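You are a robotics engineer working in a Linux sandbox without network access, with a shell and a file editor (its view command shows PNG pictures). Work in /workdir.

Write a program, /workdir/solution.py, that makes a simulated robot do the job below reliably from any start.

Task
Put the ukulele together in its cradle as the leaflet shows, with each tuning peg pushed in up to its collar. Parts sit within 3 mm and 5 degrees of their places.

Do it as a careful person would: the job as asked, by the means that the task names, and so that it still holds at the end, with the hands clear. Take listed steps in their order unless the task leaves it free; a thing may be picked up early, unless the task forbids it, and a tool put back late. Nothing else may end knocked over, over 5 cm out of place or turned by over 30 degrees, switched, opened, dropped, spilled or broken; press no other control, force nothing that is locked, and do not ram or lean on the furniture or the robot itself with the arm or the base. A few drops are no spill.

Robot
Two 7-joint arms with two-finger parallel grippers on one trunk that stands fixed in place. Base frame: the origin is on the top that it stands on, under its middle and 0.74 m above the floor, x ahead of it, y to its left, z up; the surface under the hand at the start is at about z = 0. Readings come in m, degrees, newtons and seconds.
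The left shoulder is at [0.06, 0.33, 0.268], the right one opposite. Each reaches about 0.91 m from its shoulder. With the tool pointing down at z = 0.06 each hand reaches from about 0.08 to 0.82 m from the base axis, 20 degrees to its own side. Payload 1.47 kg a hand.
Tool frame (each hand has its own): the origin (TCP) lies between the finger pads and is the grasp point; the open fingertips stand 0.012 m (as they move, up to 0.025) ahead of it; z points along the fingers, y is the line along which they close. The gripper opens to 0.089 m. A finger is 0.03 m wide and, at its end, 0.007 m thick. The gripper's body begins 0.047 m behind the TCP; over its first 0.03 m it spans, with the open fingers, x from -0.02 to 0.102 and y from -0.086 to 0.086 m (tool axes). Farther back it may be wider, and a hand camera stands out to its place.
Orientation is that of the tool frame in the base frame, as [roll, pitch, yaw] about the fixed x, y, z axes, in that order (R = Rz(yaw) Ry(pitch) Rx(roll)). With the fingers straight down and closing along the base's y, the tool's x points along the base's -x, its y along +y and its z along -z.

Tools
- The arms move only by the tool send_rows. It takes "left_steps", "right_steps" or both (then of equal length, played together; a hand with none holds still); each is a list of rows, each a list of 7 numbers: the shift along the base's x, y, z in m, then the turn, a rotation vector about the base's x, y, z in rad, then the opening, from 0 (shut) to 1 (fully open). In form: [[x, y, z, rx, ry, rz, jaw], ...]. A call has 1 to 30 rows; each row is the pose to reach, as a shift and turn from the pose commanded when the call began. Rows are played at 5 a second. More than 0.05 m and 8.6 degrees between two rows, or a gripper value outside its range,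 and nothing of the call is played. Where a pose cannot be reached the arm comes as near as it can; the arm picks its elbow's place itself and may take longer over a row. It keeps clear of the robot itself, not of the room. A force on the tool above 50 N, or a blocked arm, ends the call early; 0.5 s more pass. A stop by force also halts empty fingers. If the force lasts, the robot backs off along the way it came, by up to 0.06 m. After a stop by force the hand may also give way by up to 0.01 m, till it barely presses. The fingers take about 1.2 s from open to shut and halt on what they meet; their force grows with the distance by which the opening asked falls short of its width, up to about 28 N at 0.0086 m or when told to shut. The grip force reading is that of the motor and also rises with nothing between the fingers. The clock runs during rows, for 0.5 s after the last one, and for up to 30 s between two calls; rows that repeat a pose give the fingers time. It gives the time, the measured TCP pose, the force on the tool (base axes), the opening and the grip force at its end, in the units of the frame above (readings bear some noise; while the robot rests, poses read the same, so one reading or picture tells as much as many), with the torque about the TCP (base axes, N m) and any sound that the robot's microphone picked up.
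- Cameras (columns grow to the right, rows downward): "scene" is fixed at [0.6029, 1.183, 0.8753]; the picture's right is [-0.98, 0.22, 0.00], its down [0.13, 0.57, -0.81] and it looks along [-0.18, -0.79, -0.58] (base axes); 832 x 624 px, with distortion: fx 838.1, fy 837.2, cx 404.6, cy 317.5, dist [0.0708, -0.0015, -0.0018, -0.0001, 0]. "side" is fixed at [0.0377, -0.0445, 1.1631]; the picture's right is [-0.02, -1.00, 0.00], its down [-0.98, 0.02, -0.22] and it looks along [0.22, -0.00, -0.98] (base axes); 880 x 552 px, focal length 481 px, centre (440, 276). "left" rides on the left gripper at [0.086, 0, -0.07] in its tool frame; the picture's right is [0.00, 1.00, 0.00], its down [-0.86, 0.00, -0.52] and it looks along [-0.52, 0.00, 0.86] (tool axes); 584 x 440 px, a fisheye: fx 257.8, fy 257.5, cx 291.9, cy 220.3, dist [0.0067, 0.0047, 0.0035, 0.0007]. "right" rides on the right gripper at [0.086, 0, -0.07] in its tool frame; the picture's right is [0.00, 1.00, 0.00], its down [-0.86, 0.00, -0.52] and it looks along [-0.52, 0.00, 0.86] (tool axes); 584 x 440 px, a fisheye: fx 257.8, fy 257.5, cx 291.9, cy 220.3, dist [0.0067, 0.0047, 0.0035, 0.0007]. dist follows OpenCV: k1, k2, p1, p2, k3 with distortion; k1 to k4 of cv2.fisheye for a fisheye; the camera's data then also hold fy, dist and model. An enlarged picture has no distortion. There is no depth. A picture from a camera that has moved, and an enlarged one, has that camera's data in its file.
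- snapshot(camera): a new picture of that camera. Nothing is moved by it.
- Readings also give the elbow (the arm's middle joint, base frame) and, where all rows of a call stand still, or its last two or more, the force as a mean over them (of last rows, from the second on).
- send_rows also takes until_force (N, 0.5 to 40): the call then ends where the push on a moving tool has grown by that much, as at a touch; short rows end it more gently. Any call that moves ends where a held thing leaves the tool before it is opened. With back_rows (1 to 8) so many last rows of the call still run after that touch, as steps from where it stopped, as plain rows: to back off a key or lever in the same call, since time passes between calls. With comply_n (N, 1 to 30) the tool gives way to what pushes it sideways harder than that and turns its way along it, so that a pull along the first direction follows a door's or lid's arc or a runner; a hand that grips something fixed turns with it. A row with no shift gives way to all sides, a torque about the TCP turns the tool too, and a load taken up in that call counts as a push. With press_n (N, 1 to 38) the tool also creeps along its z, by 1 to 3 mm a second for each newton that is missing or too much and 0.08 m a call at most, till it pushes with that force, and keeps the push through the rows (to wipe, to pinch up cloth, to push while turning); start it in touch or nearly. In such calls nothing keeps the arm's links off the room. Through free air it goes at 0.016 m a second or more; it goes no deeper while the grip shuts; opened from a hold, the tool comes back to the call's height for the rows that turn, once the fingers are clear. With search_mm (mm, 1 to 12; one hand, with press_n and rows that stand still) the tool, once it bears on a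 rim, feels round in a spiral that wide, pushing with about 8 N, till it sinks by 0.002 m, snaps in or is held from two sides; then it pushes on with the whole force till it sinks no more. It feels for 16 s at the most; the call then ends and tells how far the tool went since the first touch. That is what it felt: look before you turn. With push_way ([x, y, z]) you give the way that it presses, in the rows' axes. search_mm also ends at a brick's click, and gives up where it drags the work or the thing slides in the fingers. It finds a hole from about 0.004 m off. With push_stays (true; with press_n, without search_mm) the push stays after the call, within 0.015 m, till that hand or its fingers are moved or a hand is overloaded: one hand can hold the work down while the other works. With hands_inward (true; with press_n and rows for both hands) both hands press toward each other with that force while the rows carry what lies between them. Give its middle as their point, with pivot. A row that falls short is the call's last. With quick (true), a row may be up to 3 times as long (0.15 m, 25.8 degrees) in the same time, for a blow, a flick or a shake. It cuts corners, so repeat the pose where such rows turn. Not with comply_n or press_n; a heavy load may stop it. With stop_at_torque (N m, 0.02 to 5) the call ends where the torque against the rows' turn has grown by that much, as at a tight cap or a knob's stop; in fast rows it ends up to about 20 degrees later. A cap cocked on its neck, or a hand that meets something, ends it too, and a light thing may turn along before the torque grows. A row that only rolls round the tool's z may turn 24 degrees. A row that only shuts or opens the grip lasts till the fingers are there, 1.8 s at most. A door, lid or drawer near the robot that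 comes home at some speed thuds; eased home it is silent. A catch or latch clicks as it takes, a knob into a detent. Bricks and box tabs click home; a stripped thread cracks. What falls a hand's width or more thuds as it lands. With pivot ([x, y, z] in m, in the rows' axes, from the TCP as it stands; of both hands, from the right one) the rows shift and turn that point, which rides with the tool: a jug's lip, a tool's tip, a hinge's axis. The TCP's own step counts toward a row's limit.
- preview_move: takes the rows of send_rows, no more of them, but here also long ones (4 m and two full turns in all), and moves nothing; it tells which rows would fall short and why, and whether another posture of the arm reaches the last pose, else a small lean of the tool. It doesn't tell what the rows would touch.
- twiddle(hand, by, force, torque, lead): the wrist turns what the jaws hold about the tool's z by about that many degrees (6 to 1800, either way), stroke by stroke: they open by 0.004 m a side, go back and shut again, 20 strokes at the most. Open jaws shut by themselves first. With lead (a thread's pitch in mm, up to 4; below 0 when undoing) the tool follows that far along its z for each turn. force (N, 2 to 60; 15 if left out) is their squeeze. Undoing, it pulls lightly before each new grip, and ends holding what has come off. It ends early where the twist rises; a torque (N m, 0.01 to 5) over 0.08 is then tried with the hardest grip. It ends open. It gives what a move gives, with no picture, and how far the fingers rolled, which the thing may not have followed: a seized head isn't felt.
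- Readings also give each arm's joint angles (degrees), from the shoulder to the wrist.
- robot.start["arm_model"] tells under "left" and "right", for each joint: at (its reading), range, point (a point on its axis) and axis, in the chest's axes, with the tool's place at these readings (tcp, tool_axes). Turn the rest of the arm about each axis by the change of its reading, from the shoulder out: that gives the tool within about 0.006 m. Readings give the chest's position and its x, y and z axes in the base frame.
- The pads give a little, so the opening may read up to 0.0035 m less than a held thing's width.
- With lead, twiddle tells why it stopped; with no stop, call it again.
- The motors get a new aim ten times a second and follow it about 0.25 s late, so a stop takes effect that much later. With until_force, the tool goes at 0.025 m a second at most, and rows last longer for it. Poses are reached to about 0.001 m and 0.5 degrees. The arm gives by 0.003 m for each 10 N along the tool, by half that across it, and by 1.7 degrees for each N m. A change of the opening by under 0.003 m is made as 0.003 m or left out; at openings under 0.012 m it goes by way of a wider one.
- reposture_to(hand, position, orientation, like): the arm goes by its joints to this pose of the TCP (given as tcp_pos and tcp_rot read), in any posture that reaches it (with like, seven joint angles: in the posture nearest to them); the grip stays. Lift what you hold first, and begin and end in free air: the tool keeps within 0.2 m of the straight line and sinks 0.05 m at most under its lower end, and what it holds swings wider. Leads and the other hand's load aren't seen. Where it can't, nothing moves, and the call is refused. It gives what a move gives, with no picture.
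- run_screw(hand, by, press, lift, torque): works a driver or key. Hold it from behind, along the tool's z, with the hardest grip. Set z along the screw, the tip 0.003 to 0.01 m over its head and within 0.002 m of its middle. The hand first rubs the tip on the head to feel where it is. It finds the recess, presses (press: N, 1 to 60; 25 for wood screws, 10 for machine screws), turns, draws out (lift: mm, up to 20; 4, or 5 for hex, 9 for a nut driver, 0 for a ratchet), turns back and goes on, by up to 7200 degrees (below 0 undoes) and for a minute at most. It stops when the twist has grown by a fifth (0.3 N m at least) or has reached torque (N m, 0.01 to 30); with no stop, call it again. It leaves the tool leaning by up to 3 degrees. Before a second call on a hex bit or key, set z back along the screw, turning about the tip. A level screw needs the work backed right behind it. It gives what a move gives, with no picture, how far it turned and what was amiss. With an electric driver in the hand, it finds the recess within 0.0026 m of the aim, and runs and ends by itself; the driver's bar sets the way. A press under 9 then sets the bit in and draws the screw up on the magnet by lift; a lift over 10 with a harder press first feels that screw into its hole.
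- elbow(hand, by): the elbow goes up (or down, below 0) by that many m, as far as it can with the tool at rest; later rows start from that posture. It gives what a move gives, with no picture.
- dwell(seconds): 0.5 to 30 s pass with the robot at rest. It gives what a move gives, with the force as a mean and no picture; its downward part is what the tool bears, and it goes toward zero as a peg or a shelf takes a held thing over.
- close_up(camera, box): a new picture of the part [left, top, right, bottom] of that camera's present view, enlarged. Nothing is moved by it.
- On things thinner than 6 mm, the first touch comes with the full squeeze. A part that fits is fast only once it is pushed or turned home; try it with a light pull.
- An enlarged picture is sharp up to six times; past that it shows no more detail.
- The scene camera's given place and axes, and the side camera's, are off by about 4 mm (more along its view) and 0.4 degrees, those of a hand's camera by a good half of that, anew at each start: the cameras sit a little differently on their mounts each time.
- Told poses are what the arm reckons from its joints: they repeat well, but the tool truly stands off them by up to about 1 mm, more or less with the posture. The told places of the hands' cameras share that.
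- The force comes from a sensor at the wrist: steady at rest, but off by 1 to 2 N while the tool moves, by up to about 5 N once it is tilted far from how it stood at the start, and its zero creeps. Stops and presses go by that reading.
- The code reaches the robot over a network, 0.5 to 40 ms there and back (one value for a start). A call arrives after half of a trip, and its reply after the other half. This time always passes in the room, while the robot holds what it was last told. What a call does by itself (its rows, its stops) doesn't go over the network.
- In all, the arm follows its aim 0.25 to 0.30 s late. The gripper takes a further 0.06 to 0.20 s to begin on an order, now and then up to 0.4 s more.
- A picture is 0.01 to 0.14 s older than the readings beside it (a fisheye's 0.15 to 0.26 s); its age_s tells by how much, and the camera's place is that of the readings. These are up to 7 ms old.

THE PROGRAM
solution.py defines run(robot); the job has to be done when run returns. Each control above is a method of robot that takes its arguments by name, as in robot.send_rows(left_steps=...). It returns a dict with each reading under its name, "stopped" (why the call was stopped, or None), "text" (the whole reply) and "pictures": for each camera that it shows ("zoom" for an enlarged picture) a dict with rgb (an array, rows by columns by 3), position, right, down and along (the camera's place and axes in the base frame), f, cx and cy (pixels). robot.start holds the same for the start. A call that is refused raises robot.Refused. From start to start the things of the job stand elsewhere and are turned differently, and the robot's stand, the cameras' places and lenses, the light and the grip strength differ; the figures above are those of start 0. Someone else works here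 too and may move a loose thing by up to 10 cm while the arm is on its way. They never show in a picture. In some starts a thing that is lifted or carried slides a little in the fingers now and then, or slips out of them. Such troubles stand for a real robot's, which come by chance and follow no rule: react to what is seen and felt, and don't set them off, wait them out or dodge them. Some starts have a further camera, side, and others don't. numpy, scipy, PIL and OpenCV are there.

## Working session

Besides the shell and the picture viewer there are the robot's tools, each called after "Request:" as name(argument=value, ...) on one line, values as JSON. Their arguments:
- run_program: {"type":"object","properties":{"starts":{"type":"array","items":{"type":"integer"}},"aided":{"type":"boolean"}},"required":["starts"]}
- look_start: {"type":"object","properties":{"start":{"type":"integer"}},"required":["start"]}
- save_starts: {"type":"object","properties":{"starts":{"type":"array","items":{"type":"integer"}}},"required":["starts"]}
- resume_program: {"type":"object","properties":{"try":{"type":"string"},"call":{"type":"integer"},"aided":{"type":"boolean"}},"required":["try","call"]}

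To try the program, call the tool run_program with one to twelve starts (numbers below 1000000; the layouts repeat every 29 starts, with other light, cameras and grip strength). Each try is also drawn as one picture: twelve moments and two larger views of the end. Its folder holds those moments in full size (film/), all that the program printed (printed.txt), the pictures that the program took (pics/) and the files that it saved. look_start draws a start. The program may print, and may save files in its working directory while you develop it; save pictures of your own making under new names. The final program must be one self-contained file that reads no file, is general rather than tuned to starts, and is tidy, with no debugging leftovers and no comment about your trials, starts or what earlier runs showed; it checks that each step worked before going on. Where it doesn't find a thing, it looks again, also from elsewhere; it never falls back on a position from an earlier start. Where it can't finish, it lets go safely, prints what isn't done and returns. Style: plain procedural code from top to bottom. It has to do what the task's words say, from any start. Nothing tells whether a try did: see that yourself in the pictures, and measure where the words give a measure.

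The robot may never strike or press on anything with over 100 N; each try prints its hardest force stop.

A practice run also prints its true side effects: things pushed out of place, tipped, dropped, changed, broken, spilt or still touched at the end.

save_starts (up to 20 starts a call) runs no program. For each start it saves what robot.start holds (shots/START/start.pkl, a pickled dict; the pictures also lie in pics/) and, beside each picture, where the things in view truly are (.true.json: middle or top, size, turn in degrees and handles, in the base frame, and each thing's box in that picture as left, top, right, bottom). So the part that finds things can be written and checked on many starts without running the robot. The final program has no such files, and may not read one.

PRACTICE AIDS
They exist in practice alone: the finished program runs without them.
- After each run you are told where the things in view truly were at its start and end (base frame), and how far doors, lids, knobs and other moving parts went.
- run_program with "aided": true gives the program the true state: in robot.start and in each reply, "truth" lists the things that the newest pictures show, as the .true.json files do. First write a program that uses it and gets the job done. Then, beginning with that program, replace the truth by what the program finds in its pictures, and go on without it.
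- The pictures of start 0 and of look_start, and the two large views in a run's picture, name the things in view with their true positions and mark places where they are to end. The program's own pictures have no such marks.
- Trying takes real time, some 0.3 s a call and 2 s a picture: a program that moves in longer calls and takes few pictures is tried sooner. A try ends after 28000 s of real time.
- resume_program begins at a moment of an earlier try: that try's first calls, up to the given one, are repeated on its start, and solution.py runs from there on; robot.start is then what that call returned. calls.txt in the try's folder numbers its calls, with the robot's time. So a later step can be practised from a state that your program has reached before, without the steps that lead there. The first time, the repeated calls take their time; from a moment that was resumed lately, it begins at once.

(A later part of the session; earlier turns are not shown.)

```bash
cd /workdir && ls -la . src dev runs && cat src/a_base.py src/b_shape.py
```

```text
.:
total 52
drwxr-xr-x  9 agent agent 4096 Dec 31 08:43 .
drwxr-xr-x 22 root  root  4096 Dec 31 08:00 ..
drwxr-xr-x  2 agent agent 4096 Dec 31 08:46 dev
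drwxr-xr-x  2 agent agent 4096 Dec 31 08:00 pics
drwxr-xr-x 21 agent agent 4096 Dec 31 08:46 runs
drwxr-xr-x 31 agent agent 4096 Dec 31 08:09 shots
-rw-r--r--  1 agent agent 8631 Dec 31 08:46 solution.py
drwxr-xr-x  2 agent agent 4096 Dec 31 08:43 src
drwxr-xr-x  3 agent agent 4096 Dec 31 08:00 start0
drwxr-xr-x  2 agent agent 4096 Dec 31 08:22 tmp

dev:
total 80
drwxr-xr-x 2 agent agent 4096 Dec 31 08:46 .
drwxr-xr-x 9 agent agent 4096 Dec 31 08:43 ..
-rw-r--r-- 1 agent agent 2953 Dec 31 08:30 ba.py
-rw-r--r-- 1 agent agent  637 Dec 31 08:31 cal0.pkl
-rw-r--r-- 1 agent agent 3503 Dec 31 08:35 cam.py
-rw-r--r-- 1 agent agent 1405 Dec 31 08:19 e1.py
-rw-r--r-- 1 agent agent 1953 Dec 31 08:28 e2.py
-rw-r--r-- 1 agent agent 2016 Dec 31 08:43 e3.py
-rw-r--r-- 1 agent agent 2274 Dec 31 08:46 e4.py
-rw-r--r-- 1 agent agent 2706 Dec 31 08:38 fit1.pkl
-rw-r--r-- 1 agent agent 4171 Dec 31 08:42 fit2.pkl
-rw-r--r-- 1 agent agent 1569 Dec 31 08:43 logger.py
-rw-r--r-- 1 agent agent 1987 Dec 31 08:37 m1.py
-rw-r--r-- 1 agent agent 5557 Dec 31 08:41 m2.py
-rw-r--r-- 1 agent agent 5441 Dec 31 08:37 mfit.py
-rw-r--r-- 1 agent agent 2051 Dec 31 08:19 mini.py
-rw-r--r-- 1 agent agent  813 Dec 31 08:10 tab.py

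runs:
total 84
drwxr-xr-x 21 agent agent 4096 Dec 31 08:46 .
drwxr-xr-x  9 agent agent 4096 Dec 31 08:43 ..
drwxr-xr-x  4 agent agent 4096 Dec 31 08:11 003_start0
drwxr-xr-x  4 agent agent 4096 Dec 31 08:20 004_start0
drwxr-xr-x  4 agent agent 4096 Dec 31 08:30 005_start0
drwxr-xr-x  4 agent agent 4096 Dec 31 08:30 005_start29
drwxr-xr-x  4 agent agent 4096 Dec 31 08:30 005_start58
drwxr-xr-x  4 agent agent 4096 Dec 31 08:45 006_start10
drwxr-xr-x  4 agent agent 4096 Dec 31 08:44 006_start29
drwxr-xr-x  4 agent agent 4096 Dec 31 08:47 007_start29
drwxr-xr-x  4 agent agent 4096 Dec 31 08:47 007_start30
drwxr-xr-x  4 agent agent 4096 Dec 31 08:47 007_start35
drwxr-xr-x  4 agent agent 4096 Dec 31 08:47 007_start37
drwxr-xr-x  4 agent agent 4096 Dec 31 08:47 007_start38
drwxr-xr-x  4 agent agent 4096 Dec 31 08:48 007_start39
drwxr-xr-x  4 agent agent 4096 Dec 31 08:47 007_start41
drwxr-xr-x  4 agent agent 4096 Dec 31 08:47 007_start43
drwxr-xr-x  4 agent agent 4096 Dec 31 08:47 007_start45
drwxr-xr-x  4 agent agent 4096 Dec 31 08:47 007_start47
drwxr-xr-x  4 agent agent 4096 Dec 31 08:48 007_start49
drwxr-xr-x  4 agent agent 4096 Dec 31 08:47 007_start54

src:
total 28
drwxr-xr-x 2 agent agent 4096 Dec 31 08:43 .
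drwxr-xr-x 9 agent agent 4096 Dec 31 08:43 ..
-rw-r--r-- 1 agent agent 2335 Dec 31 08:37 a_base.py
-rw-r--r-- 1 agent agent 2386 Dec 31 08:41 b_shape.py
-rw-r--r-- 1 agent agent 5837 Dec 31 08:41 d_fit.py
-rw-r--r-- 1 agent agent 2453 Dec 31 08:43 e_arm.py
"""Assemble the ukulele kit in its cradle, in the order of the leaflet.

Parts are found in hand-camera pictures and located by fitting their edges.
Each one is gripped, measured again in the fingers together with its seat,
fed in under force control and checked afterwards.
Poses are 4x4 matrices in metres; the shapes of the parts are given in mm.
"""
import itertools

import cv2
import numpy as np
from scipy.interpolate import CubicSpline
from scipy.spatial import ConvexHull
from scipy.spatial.transform import Rotation

MM = 0.001
DEG = np.pi / 180
UP = np.array([0.0, 0.0, 1.0])
HANDS = ("left", "right")


# ---------------------------------------------------------------- poses

def shift(x=0.0, y=0.0, z=0.0):
    pose = np.eye(4)
    pose[:3, 3] = x, y, z
    return pose


def shift_mm(x=0.0, y=0.0, z=0.0):
    return shift(x * MM, y * MM, z * MM)


def turn(axis, degrees):
    pose = np.eye(4)
    i, j = {"x": (1, 2), "y": (2, 0), "z": (0, 1)}[axis]
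    pose[i, i] = pose[j, j] = np.cos(degrees * DEG)
    pose[j, i] = np.sin(degrees * DEG)
    pose[i, j] = -pose[j, i]
    return pose


def inv(pose):
    back = np.eye(4)
    back[:3, :3] = pose[:3, :3].T
    back[:3, 3] = -pose[:3, 3] @ pose[:3, :3]
    return back


def apply(pose, points):
    return np.asarray(points, float) @ pose[:3, :3].T + pose[:3, 3]


def norm(vectors):
    return np.linalg.norm(vectors, axis=-1)


def unit(vectors):
    return np.asarray(vectors, float) / (norm(vectors)[..., None] + 1e-12)


def nudged(pose, step):
    """The pose after a shift and a turn about its own origin, in base axes."""
    new = pose.copy()
    new[:3, :3] = Rotation.from_rotvec(step[3:]).as_matrix() @ pose[:3, :3]
    new[:3, 3] += step[:3]
    return new


def step_between(start, end):
    """The shift and rotation vector that nudge start to end."""
    spin = Rotation.from_matrix(end[:3, :3] @ start[:3, :3].T).as_rotvec()
    return np.concatenate([end[:3, 3] - start[:3, 3], spin])


def gap(start, end):
    """Distance in mm and angle in degrees between two poses."""
    step = step_between(start, end)
    return norm(step[:3]) / MM, norm(step[3:]) / DEG


def spread(mm, degrees):
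    """Standard deviations of a pose; each argument is one number or three."""
    return np.concatenate([np.ones(3) * mm * MM, np.ones(3) * degrees * DEG])


# ---------------------------------------------------------------- shapes

def solid(points, drawn=True):
    """A convex piece: its edges (ends and face normals) and its face planes."""
    points = np.array(points, float) * MM
    hull = ConvexHull(points)
    edges = []
    for face, neighbours in enumerate(hull.neighbors):
        for corner, other in enumerate(neighbours):
            first, second = hull.equations[[face, other], :3]
            if drawn and other > face and first @ second < 0.9995:
                edges.append([*points[np.delete(hull.simplices[face], corner)], first, second, 0])
    return {"edges": edges, "planes": [np.unique(hull.equations.round(7), axis=0)]}


def line(points, normal=UP, closed=True, light=0):
    """Edges in a face, as of a marking or a hole; light is 1 if their left side is the lighter, -1 if the right."""
    points = np.array(points, float) * MM
    pairs = list(zip(points, np.roll(points, -1, axis=0)))
    return {"edges": [[a, b, normal, normal, light] for a, b in pairs[:None if closed else -1]], "planes": []}


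def corners(xs, ys, zs):
    return list(itertools.product(xs, ys, zs))


def both(value):
    return -value, value


def rectangle(xs, ys, z):
    return [(xs[0], ys[0], z), (xs[1], ys[0], z), (xs[1], ys[1], z), (xs[0], ys[1], z)]


def circle(radius, centre, axis=2, sides=24):
    angles = np.arange(sides) * 2 * np.pi / sides
    flat = np.c_[radius * np.cos(angles), radius * np.sin(angles), np.zeros(sides)]
    return list(np.roll(flat, axis + 1, axis=1) + centre)


def model_of(pieces, spacing=1.0):
    """Join pieces into a model: points along all edges, and the solids that hide them."""
    samples = []
    for a, b, first, second, light in (edge for piece in pieces for edge in piece["edges"]):
        count = max(1, int(norm(b - a) / (spacing * MM)))
        traits = [unit(b - a), first, second, light * np.cross(first, unit(b - a))]
        samples += [[a + share * (b - a), *traits] for share in (np.arange(count) + 0.5) / count]
    point, way, first, second, lighter = np.array(samples, float).transpose(1, 0, 2)
    bend = np.sum(first * second, axis=1)
    return {"point": point, "way": way, "first": first, "second": second, "lighter": lighter,
            "smooth": (bend > 0.8) & (bend < 0.9999),
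            "solids": [planes for piece in pieces for planes in piece["planes"]]}
```

```bash
cd /workdir && cat src/d_fit.py src/e_arm.py
```

```text
# ---------------------------------------------------------------- fitting edges

def pixels(view, points):
    """Where base-frame points lie in an undistorted picture."""
    local = apply(inv(view["pose"]), points)
    return view["f"] * local[..., :2] / np.maximum(local[..., 2:], 1e-4) + view["centre"]


def in_picture(view, spots, margin=2):
    size = np.array(view["image"].shape[1::-1])
    return np.all((spots > margin) & (spots < size - 1 - margin), axis=-1)


def colours_at(image, spots):
    spots = spots.astype(np.float32)
    return cv2.remap(image, spots[..., 0], spots[..., 1], cv2.INTER_LINEAR, borderMode=cv2.BORDER_REPLICATE)


def hidden_by(model, pose, eye, points):
    """Which of the points the model's solids hide from the eye."""
    eye, points = apply(inv(pose), eye), apply(inv(pose), points)
    hidden = np.zeros(len(points), bool)
    for planes in model["solids"]:
        height = points @ planes[:, :3].T + planes[:, 3] + 0.05 * MM
        slope = (eye - points) @ planes[:, :3].T
        crossing = -height / np.where(slope == 0, 1e-12, slope)
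        enters = np.where(slope < 0, crossing, 0).max(axis=1, initial=0)
        leaves = np.where(slope >= 0, crossing, 1).min(axis=1, initial=1)
        hidden |= enters < leaves
    return hidden


def visible_edges(model, pose, view, screens=()):
    """Indices of the model's edge points that the view should show."""
    eye = view["pose"][:3, 3]
    sight = unit(apply(inv(pose), eye) - model["point"])
    first, second = (np.sum(sight * model[side], axis=1) for side in ("first", "second"))
    shown = np.where(model["smooth"], first * second < 0, np.maximum(first, second) > 0.03)
    shown &= np.abs(np.sum(sight * model["way"], axis=1)) < 0.97
    points = apply(pose, model["point"])
    index = np.flatnonzero(shown & in_picture(view, pixels(view, points), 4))
    for screen, screen_pose in [(model, pose), *view["screens"], *screens]:
        index = index[~hidden_by(screen, screen_pose, eye, points[index])]
    return index


def find_edges(model, pose, view, index, reach):
    """Search across the model's edges, up to reach metres to either side.

    Gives the edge points, the direction in which each was searched, how far that
    way the picture's edge lies, how clear it is (0 to 1) and the size of a pixel.
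    """
    points = apply(pose, model["point"][index])
    ways = model["way"][index] @ pose[:3, :3].T
    across = unit(np.cross(ways, points - view["pose"][:3, 3]))
    spots = pixels(view, points)
    tangent = unit(pixels(view, points + ways * 1e-4) - spots)
    normal = tangent[:, ::-1] * [1, -1]
    pixel = 1e-4 / (np.sum((pixels(view, points + across * 1e-4) - spots) * normal, axis=1) + 1e-9)
    span = max(reach / np.median(np.abs(pixel)), 2.5)
    stride = max(0.7, span / 24)
    steps = np.arange(-int(span / stride) - 2, int(span / stride) + 3) * stride
    lanes = spots[:, None] + steps[None, :, None] * normal[:, None]
    profile = sum(colours_at(view["image"], lanes + side * tangent[:, None]) for side in (-2, -1, 0, 1, 2)) / 5
    change = profile[:, 2:] - profile[:, :-2]
    lighter = np.sum((model["lighter"][index] @ pose[:3, :3].T) * across, axis=1) * pixel
    contrast = norm(change) * (lighter[:, None] * change.sum(axis=2) >= 0)
    before, peak, after = contrast[:, :-2], contrast[:, 1:-1], contrast[:, 2:]
    clarity = np.where((peak >= before) & (peak > after), peak ** 2 / (peak ** 2 + view["grain"] ** 2), 0)
    merit = clarity * peak ** 0.25 * np.exp(-1.5 * (steps[2:-2] / span) ** 2)
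    best = np.arange(len(index)), merit.argmax(axis=1)
    curve = np.minimum(before[best] - 2 * peak[best] + after[best], -1e-6)
    fine = np.clip(0.5 * (before[best] - after[best]) / curve, -1, 1)
    return points, across, (steps[2:-2][best[1]] + fine * stride) * pixel, clarity[best], np.abs(pixel)


def edge_equations(model, pose, view, index, reach):
    """Weighted linear equations for the nudge that lays the model on the picture's edges."""
    points, across, offset, clarity, pixel = find_edges(model, pose, view, index, reach)
    scale = np.maximum(0.3 * reach, 0.6 * pixel)
    weight = clarity / np.sqrt(1 + (offset / scale) ** 4) / (2 * scale)
    rows = np.c_[across, np.cross(points - pose[:3, 3], across)]
    return rows * weight[:, None], offset * weight


def edge_score(model, pose, views, screens=()):
    """The share of the model's visible edges that the pictures confirm."""
    confirmed = []
    for view in views:
        index = visible_edges(model, pose, view, screens)
        if len(index):
            _, _, offset, clarity, pixel = find_edges(model, pose, view, index, 0.5 * MM)
            confirmed.extend(clarity * np.exp(-(offset / np.maximum(0.4 * MM, 1.1 * pixel)) ** 2))
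    return np.sum(confirmed) / max(len(confirmed), 40)


def fit(model, guess, views, doubt, reach=4.0, screens=(), axes=None, start=None):
    """Refine a pose on the pictures' edges; gives the pose and its edge score.

    doubt is the spread of the guess, along the base's axes or those of the pose axes.
    """
    frame = np.eye(3) if axes is None else axes[:3, :3]
    belief = np.kron(np.eye(2), frame.T) / doubt[:, None]
    pose = guess if start is None else start
    for radius in np.geomspace(reach, 0.35, 2 + int(np.log2(reach / 0.35) * 1.5)) * MM:
        shown = [(view, visible_edges(model, pose, view, screens)) for view in views]
        for _ in range(3):
            system = [edge_equations(model, pose, view, index, radius) for view, index in shown if len(index)]
            system.append((belief, belief @ step_between(pose, guess)))
            rows, sides = (np.concatenate(column) for column in zip(*system))
            pose = nudged(pose, np.linalg.lstsq(rows, sides, rcond=None)[0])
    return pose, edge_score(model, pose, views, screens)


# ---------------------------------------------------------------- the arms

UPPER_ARM = np.array([0.0525, 0.0, 0.293])
FOREARM = np.array([-0.0775, 0.0, 0.3425])
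WRIST_TO_TOOL = np.array([-0.076, 0.0, 0.247])
FULL_OPENING = 89.0
POINTING_DOWN = np.diag([-1.0, 1.0, -1.0, 1.0])


def spins(axis, angles):
    return Rotation.from_rotvec(np.outer(angles, np.eye(3)["xyz".index(axis)])).as_matrix()


def wrapped(angles):
    return (angles + np.pi) % (2 * np.pi) - np.pi


def link_frames(arm, joints):
    """Axes of upper arm, forearm, wrist and tool, and the places of elbow, wrist and tool."""
    q = (np.atleast_2d(joints) * arm.signs * DEG).T
    upper = spins("z", q[0]) @ spins("y", q[1]) @ spins("z", q[2])
    fore = upper @ spins("y", q[3])
    hand = fore @ spins("z", q[4]) @ spins("y", q[5])
    elbow = arm.shoulder + upper @ UPPER_ARM
    wrist = elbow + fore @ FOREARM
    return (upper, fore, hand, hand @ spins("z", q[6] + np.pi)), (elbow, wrist, wrist + hand @ WRIST_TO_TOOL)


def postures(arm, pose, margin=4.0):
    """Sets of joint angles, in degrees, that put the tool at the pose."""
    q7 = np.arange(-172, 173, 4) * DEG
    hand = pose[:3, :3] @ spins("z", -q7 - np.pi)
    reach = (pose[:3, 3] - arm.shoulder) @ hand - WRIST_TO_TOOL
    cosine = (norm(reach) ** 2 - UPPER_ARM @ UPPER_ARM - FOREARM @ FOREARM) / (2 * norm(UPPER_ARM) * norm(FOREARM))
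    q4 = np.arccos(np.clip(cosine, -1, 1)) + np.arccos(unit(UPPER_ARM) @ unit(FOREARM))
    span = spins("y", -q4) @ UPPER_ARM + FOREARM
    sine = -reach[:, 1] / span[:, 0]
    keep = np.flatnonzero((np.abs(cosine) < 0.96) & (np.abs(sine) < 1))
    if not len(keep):
        return np.zeros((0, 7))
    q5 = np.concatenate([np.arcsin(sine[keep]), np.pi - np.arcsin(sine[keep])])
    q4, q7, hand, reach, span = (value[np.tile(keep, 2)] for value in (q4, q7, hand, reach, span))
    q6 = np.arctan2(span[:, 0] * np.cos(q5), span[:, 2]) - np.arctan2(reach[:, 0], reach[:, 2])
    upper = hand @ spins("y", -q6) @ spins("z", -q5) @ spins("y", -q4)
    q1 = np.arctan2(upper[:, 1, 2], upper[:, 0, 2])
    q2 = np.arccos(np.clip(upper[:, 2, 2], -1, 1))
    q3 = np.arctan2(upper[:, 2, 1], -upper[:, 2, 0])
    joints = np.vstack([np.c_[q1, q2, q3, q4, q5, q6, q7], np.c_[q1 + np.pi, -q2, q3 + np.pi, q4, q5, q6, q7]])
    joints = wrapped(joints * arm.signs) / DEG
    return joints[np.all((joints > arm.limits[:, 0] + margin) & (joints < arm.limits[:, 1] - margin), axis=1)]
```

```bash
cd /workdir && cat dev/m1.py dev/m2.py dev/mfit.py
```

```text
from mfit import *
K=np.array([(-120,0),(-116.5,24),(-106,48),(-90,66.5),(-70,77.5),(-48,81),(-26,76),(-10,67),(0,58),(12,50.5),(25,48.5),(38,51),(52,58),(69,61),(86,58),(102,48.5),(113,36.5),(120,26)],float)
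T=np.gradient(K,axis=0);T[0]=(0,1);N=unit(np.c_[-T[:,1],T[:,0]]);N[-1]=(0,1)
def outline(p,inset=0):
    k=K+N*np.array([p[f'k{i}'] for i in range(len(K))])[:,None];k[-1,0]=p['front']
    k=np.vstack([k[:0:-1]*[1,-1],k]);t=np.r_[0,np.cumsum(norm(np.diff(np.vstack([K[:0:-1]*[1,-1],K]),axis=0)))]
    s=CubicSpline(t,k);u=np.linspace(0,t[-1],200);d=unit(s(u,1))
    return s(u)+inset*np.c_[d[:,1],-d[:,0]]
def at(o,z): return np.c_[o,np.full(len(o),z)]
def body(p):
    P=[line(at(outline(p),0),closed=False),line(at(outline(p,p['wall'])[2:-2],0),closed=False)]
    f=p['front']
    P.append(line([(f,26,0),(f,p['m0'],0),(p['mx'],p['m1'],0),(p['mx'],-p['m1'],0),(f,-p['m0'],0),(f,-26,0)],closed=False))
    P.append(line([(115,p['by'],0),(p['bx'],p['by'],0),(p['bx'],-p['by'],0),(115,-p['by'],0)],closed=False))
    for s in (-1,1):
        z=p['pz']
        P.append(line([(p['o0'],s*72,z),(p['o0'],s*p['py0'],z),(p['p0'],s*p['py0'],z),(p['p0'],s*p['py1'],z),(p['p1'],s*p['py1'],z),(p['p1'],s*p['py0'],z),(p['o1'],s*p['py0'],z),(p['o1'],s*61,z)],closed=False))
    o=outline(p,1)
    P.append(line(rectangle((p['mat0'],p['mat1']),both(p['maty']),p['matz'])))
    return model_of(P,2)
bp=dict({f'k{i}':0. for i in range(len(K))},front=120,wall=3.2,m0=8.5,m1=13.3,mx=104,bx=96,by=22.3,pz=-1,o0=-31,o1=-8.5,p0=-25,p1=-14.5,py0=54,py1=64.3,mat0=-135,mat1=135,maty=100,matz=-52)
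if __name__=='__main__':
    A=getlog(4);B=getlog(5,0)
    stack([[grid(A[1],[.32,.18,.008],*ax(-90),.3,.22,.0005,20),grid(A[11],[.32,.18,.008],*ax(-90),.3,.22,.0005,20)],
      [grid(A[20],[.273,.451,.022],*ax(96),.26,.175,.0003),grid(B[45],[.187,-.296,.012],*ax(0),.08,.08,.00014,5)],
      [grid(B[43],[.288,-.179,.009],*ax(45),.09,.04,.00013,5),grid(A[34],[.394,-.388,.02],*ax(0),.07,.04,.0001,5)]])
from m1 import *
bp.update(mat0=-139,mat1=131,maty=99)
def pin(x,y,p): return solid(circle(p['pr'],(x,y,0),sides=16)+circle(p['pr'],(x,y,p['ph0']),sides=16)+circle(p['pr1'],(x,y,p['ph']),sides=16))
def board(p):
    P=[]
    for ins,li in ((p['i0'],1),(p['i1'],-1)):
        o=outline(p,ins);o=o[o[:,0]<=p['front']-ins+.01]
        P.append(line(at(o,0),closed=False,light=li));P.append(line([(p['front']-ins,24,0),(p['front']-ins,-24,0)],closed=False,light=li))
    P+=[line(circle(p['hr'],(p['hx'],0,0),sides=72),light=-1)]+[pin(p['px'],s*p['py'],p) for s in (-1,1)]
    return model_of(P,2)
dp=dict({f'k{i}':0. for i in range(len(K))},front=120,i0=1,i1=3,hr=23,hx=44,px=-53,py=28,pr=3,pr1=1.6,ph0=6.5,ph=8.5)
def neck(p):
    P=[solid(corners((0,),both(p['t0']),(p['tz'],p['tb']))+corners((p['tx'],),both(p['t1']),(p['tz'],p['tb'])))]
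    P.append(solid(corners((0,),both(p['w0']),(0,p['sz']))+corners((p['nx'],),both(p['w1']),(0,p['sz']))))
    P.append(solid(corners((p['h0'],p['h1']),both(p['hw']),(p['hz'],p['hb']))))
    P.append(solid(corners((p['nx2'],),both(p['w2']),(p['rz'],p['rb']))+corners((p['h0'],),both(p['hw']),(p['hz'],p['hb']))))
    for s in (-1,1):
        P.append(line(rectangle((p['s0'],p['s1']),(s*p['sy0'],s*p['sy1']),p['hz'])))
        for x in (p['g0'],p['g1']): P.append(line(circle(p['gr'],(x,s*p['hw'],p['gz']),axis=1),(0,s,0)))
    P+=[pin(p['p0'],0,p),pin(p['p1'],0,p)]
    return model_of(P,1.5)
np_=dict(t0=8,t1=13,tx=-15.5,tz=-4,tb=-40,w0=21.7,w1=18,w2=18,sz=-9,nx=171.5,nx2=178,h0=193,h1=290.5,hw=28,hz=-6,hb=-24,rz=0,rb=-16,s0=201,s1=279,sy0=8,sy1=18,g0=217,g1=263,gr=4,gz=-15,p0=20,p1=128,pr=3,pr1=1.6,ph0=3.5,ph=5.5)
def fret(p):
    P=[solid(corners((p['x0'],),both(p['w0']),(0,p['th']))+corners((101,),both(p['w1']),(0,p['th'])))]
    for n in range(1,15):
        x=p['f0']-p['L']*(1-2**(-n/12));w=np.interp(x,[-101,101],[22,17.5])-1
        for s in (-1,1): P.append(line([(x+s*p['fw'],-w,p['fz']),(x+s*p['fw'],w,p['fz'])],closed=False,light=s))
    P+=[line(circle(p['hr'],(p[k],0,0)),light=-1) for k in ('h0','h1')]
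    return model_of(P,2)
fp=dict(x0=-101,w0=22.5,w1=18,th=-5.5,f0=101,L=346,fw=.9,fz=.3,hr=3.5,h0=-50.5,h1=57.5)
def ring(p):
    P=[solid(circle(p['R'],(0,0,0),sides=72)+circle(p['R'],(0,0,p['fl']),sides=72)),solid(circle(p['sr'],(0,0,p['fl']),sides=72)+circle(p['sr'],(0,0,p['b']),sides=72))]
    P+=[line(circle(p[k],(0,0,0),sides=72),light=li) for k,li in zip(('r0','r1','r2','r3','r4'),(0,-1,1,-1,1))]
    return model_of(P,2)
rp=dict(R=29,fl=-5,sr=22.5,b=-12,r0=18.3,r1=21.2,r2=22.8,r3=25.3,r4=26.9)
def bridge(p):
    P=[solid(corners(both(p['l']),both(p['w']),(0,p['h']))),line(rectangle(both(p['sl']),both(p['sw']),0),light=-1)]+[line(circle(p['hr'],(s*p['hx'],0,0)),light=-1) for s in (-1,1)]
    return model_of(P)
gp=dict(l=36,w=12,h=-9,sl=20,sw=2.4,hr=3.7,hx=28)
def bar(p): return model_of([solid(corners(both(p['l']),both(p['w']),(0,p['h'])))])
def peg(p):
    pts=[];r=p['br']
    for a in np.linspace(0,np.pi/2,4):
        for b in np.linspace(0,np.pi/2,4):
            d=r*np.array([np.cos(a)*np.cos(b),np.sin(a)*np.cos(b),np.sin(b)])-r
            pts+=corners((p['b0']-d[0],p['b1']+d[0]),both(p['bw']+d[1]),both(p['bh']+d[2]))
    c=lambda r,x: circle(r,(x,0,0),axis=0,sides=20)
    return model_of([solid(pts),solid(c(p['nr'],p['b1']-1)+c(p['nr'],p['c0']+1)),solid(c(p['nr'],p['c0'])+c(p['cr'],p['c1'])+c(p['cr'],0)),solid(c(p['sr'],-1)+c(p['sr'],p['s1'])+c(p['tr'],p['s2']))],.7)
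pp=dict(br=3.5,b0=-29,b1=-10,bw=10.5,bh=6,nr=3.9,c0=-6,c1=-3.2,cr=5.7,sr=3.4,s1=22.7,s2=25.3,tr=1.8)
A=getlog(4);B={s:getlog(5,s) for s in (0,29,58)};B[0]=B[0]+A
def V(s,*tags): return [mkview(c,cal=(s,c['hand'])) for c in B[s] if c['tag'] in tags]
def I(s,x,y,z,yaw,tags,d=spread(2,[.05,.05,2])): return dict(pose=shift_mm(x,y,z)@turn('z',yaw),doubt=d,views=V(s,*tags))
def O(build,par,inst,fixed=()): return dict(build=build,par=par,free=[k for k in par if k not in fixed],inst=inst)
if __name__=='__main__':
    cals,bp,_=pickle.load(open('fit1.pkl','rb'))
    dp.update({k:v for k,v in bp.items() if k[0]=='k'})
    ks=[k for k in dp if k[0]=='k']
    od=O(board,dp,[I(0,272.5,451.5,23,96.2,['board','boardpin'],spread(1,[.5,.5,1]))],['front']+ks)
    joint([od],cals,False,radii=(3,2,1.5,1,.7,.5,.4,.4))
    lv=spread(1,[.3,.3,1])
    on=O(neck,np_,[I(0,475,40.5,49.5,-90,['heel','neck'],lv)],['g0','g1','gz','gr','hb','rb'])
    of=O(fret,fp,[I(0,480,209,19.5,-90,['fret'],lv)])
    os_=O(bar,dict(l=19.5,w=2,h=-16),[I(0,95,86,16,-29,['saddle'])])
    joint([on,of,os_],cals,False,radii=(3,2,2,2,1.5,1,.7,.5,.4,.4))
    on['inst'][0]['views']+=V(0,'head');on['free']=[]
    op=O(peg,pp,[I(0,396,-388,20,0,['peg','pegs'],lv),I(0,396,-332,20,0,['pegs'],lv)],list(pp))
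    og=O(bridge,gp,[I(0,288,-179,9,45,['bridge','rest'])],list(gp))
    orr=O(ring,rp,[I(0,187,-296,12,0,['ring'],spread(2,.05))],list(rp))
    ou=O(bar,dict(l=18,w=3,h=-16),[I(0,126,-68,16,41,['guide'])],'lwh')
    c0=cals[0,'left'].copy()
    joint([on,op,og,orr,ou],cals,True,radii=(5,3,2,1.5,1),verbose=False);cals[0,'left']=c0
    for o in (on,op,og,orr,ou): o['free']=list(o['par'])
    ob=O(body,bp,[I(0,319.7,180.1,60,-90.09,['mortise','bracket'],spread([.5,.5,.1],[.02,.02,.1]))],list(bp))
    joint([ob,on,op,og,orr,ou],cals,True,radii=(2,1.5,1,.7,.5,.4,.4))
    pickle.dump((cals,bp,dp,np_,fp,pp,gp,rp),open('fit2.pkl','wb'))
    sheet([draw(v,[(o['model'],o['inst'][0]['pose'])],crop=20,S=1) for o,ks in ((on,(2,8,11)),(op,(1,)),(og,(5,)),(orr,(1,))) for v in [o['inst'][0]['views'][k] for k in ks]],3,560)
# parametric model fitting (development only)
import sys;sys.path.insert(0,'/workdir/dev')
from cam import *
for f in ('a_base','b_shape','d_fit'): exec(open(f'/workdir/src/{f}.py').read())
from scipy.spatial import cKDTree
def Tof(c):
    T=np.eye(4);R=np.stack([c['right'],c['down'],c['along']],1);T[:3,:3]=Rotation.from_matrix(R).as_matrix();T[:3,3]=c['position'];return T
def grip_model(w):
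    tip=12+np.sqrt(55**2-(35.465-(89-w)/2)**2)-42.039
    P=[solid(corners((-40,44),both(90),(-150,-45)),False)]
    for s in (-1,1):
        P.append(solid(corners(both(17),(s*(w/2-1.5),s*(w/2+9)),(tip+2,tip-45))+corners(both(17),(s*(w/2+30),),(tip-45,tip-75)),False))
    return {'solids':[p for q in P for p in q['planes']]}
def mkview(c,X=np.eye(4),cal=None):
    r=c['read'];h=c['hand'];T=np.eye(4);T[:3,:3]=Rotation.from_euler('xyz',r[h+'_tcp_rot'],degrees=True).as_matrix();T[:3,3]=r[h+'_tcp_pos']
    return dict(told=Tof(c),pose=Tof(c)@X,f=c['f'],centre=np.array([c['cx']-.5,c['cy']-.5]),image=cv2.GaussianBlur(c['rgb'].astype(np.float32),(0,0),0.7),grain=4.0,screens=[(grip_model(r[h+'_opening']*1e3),T)],cal=cal,rgb=c['rgb'])
def draw(view,items,gamma=0.65,screens=(),crop=None,S=2):
    im=(255*(np.clip(view['rgb'] if 'rgb' in view else view['image'],0,255)/255.)**gamma).astype(np.uint8);im=cv2.resize(im,None,fx=S,fy=S,interpolation=cv2.INTER_CUBIC)
    allp=[]
    for model,pose in items:
        idx=visible_edges(model,pose,view,screens)
        if not len(idx): continue
        P,_,off,cl,px=find_edges(model,pose,view,idx,0.5*MM)
        ok=cl*np.exp(-(off/np.maximum(0.4*MM,1.1*px))**2)>0.5
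        for (u,v),o in zip((pixels(view,P)+.5)*S-.5,ok):
            cv2.circle(im,(int(round(u)),int(round(v))),1,(0,255,0) if o else (255,0,255),-1);allp.append((u,v))
    if crop and allp:
        a=np.array(allp);c=(a.max(0)+a.min(0))/2;r=int((a.max(0)-a.min(0)).max()/2+crop)
        im=cv2.getRectSubPix(im,(2*r,2*r),(float(c[0]),float(c[1])))
    return im
def joint(objs,cals,free_cal=True,radii=(4,3,2,1.5,1,.7,.5,.4,.4),verbose=True):
    """objs: list of dict(build, par(dict), free(list), inst=[dict(pose,doubt,views)])"""
    for o in objs:
        o['par0']=dict(o['par'])
        for i in o['inst']: i.setdefault('prior',i['pose'].copy())
    for rad in radii:
      for it in range(2):
        col=0;cc={}
        for k in cals: cc[k]=col;col+=6
        for o in objs:
            o['col']=col;col+=len(o['free'])
            for i in o['inst']: i['col']=col;col+=6
        A=[];b=[]
        def add(blocks,side):
            M=np.zeros((len(side),col))
            for c,B in blocks: M[:,c:c+B.shape[1]]+=B
            A.append(M);b.append(side)
        for k in cals:
            W=np.diag(1/spread(3,.3)) if free_cal else np.eye(6)*1e8
            add([(cc[k],W)],W@step_between(cals[k],np.eye(4)) if free_cal else np.zeros(6))
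        for o in objs:
            m=o['model']=o['build'](o['par']);D=[]
            for n in o['free']:
                m2=o['build'](dict(o['par'],**{n:o['par'][n]+0.02}))
                key=lambda m:np.c_[m['point'],0.003*(m['way'][:,:,None]*m['way'][:,None,:]).reshape(-1,9),0.002*(m['first']+m['second'])]
                j=cKDTree(key(m2)).query(key(m))[1];d=m2['point'][j]-m['point'];d-=m2['way'][j]*np.sum(d*m2['way'][j],1)[:,None]
                d/=0.02;d[norm(d)>4e-3]=0;D.append(d)
            D=np.array(D).reshape(len(D),len(m['point']),3)
            if o['free']:
                w=1/(3 if rad<2.5 else .3)
                add([(o['col'],np.eye(len(o['free']))*w)],np.array([o['par0'][n]-o['par'][n] for n in o['free']])*w)
            for i in o['inst']:
                W=np.diag(1/i['doubt']);add([(i['col'],W)],W@step_between(i['pose'],i['prior']))
                for v in i['views']:
                    v['pose']=v['told']@cals[v['cal']]
                    idx=visible_edges(m,i['pose'],v,i.get('screens',()))
                    if not len(idx): continue
                    rows,side=edge_equations(m,i['pose'],v,idx,rad*MM)
                    P=apply(i['pose'],m['point'][idx]);R=v['told'][:3,:3]
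                    Jc=-np.c_[rows[:,:3]@R,np.cross(P-v['pose'][:3,3],rows[:,:3])@R]
                    Jp=np.einsum('kni,ni->nk',D[:,idx]@i['pose'][:3,:3].T,rows[:,:3])
                    add([(i['col'],rows),(cc[v['cal']],Jc),(o['col'],Jp)],side)
        A=np.vstack(A);b=np.concatenate(b);s=norm(A.T);H=(A/s).T@(A/s);x=np.linalg.solve(H,(A/s).T@b)/s;sd=np.sqrt(np.diag(np.linalg.inv(H)))/s
        for k in cals: cals[k]=nudged(cals[k],x[cc[k]:cc[k]+6])
        for o in objs:
            for j,n in enumerate(o['free']): o['par'][n]+=x[o['col']+j]
            for i in o['inst']: i['pose']=nudged(i['pose'],x[i['col']:i['col']+6])
    if verbose:
        if free_cal:
            for k in cals: s=step_between(np.eye(4),cals[k]);print('cal',k,(s[:3]/MM).round(2),(s[3:]/DEG).round(3))
        for o in objs:
            o['model']=o['build'](o['par'])
            print(o['build'].__name__,' '.join(f"{n}={o['par'][n]:.2f}"+(f"(±{sd[o['col']+j]:.1f})" if sd[o['col']+j]>.1 else '') for j,n in enumerate(o['free'])))
            for i in o['inst']:
                for v in i['views']: v['pose']=v['told']@cals[v['cal']]
                print('   ',(i['pose'][:3,3]/MM).round(2),Rotation.from_matrix(i['pose'][:3,:3]).as_euler('xyz',degrees=True).round(2),[float(round(edge_score(o['model'],i['pose'],[v],i.get('screens',())),2)) for v in i['views']])
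```

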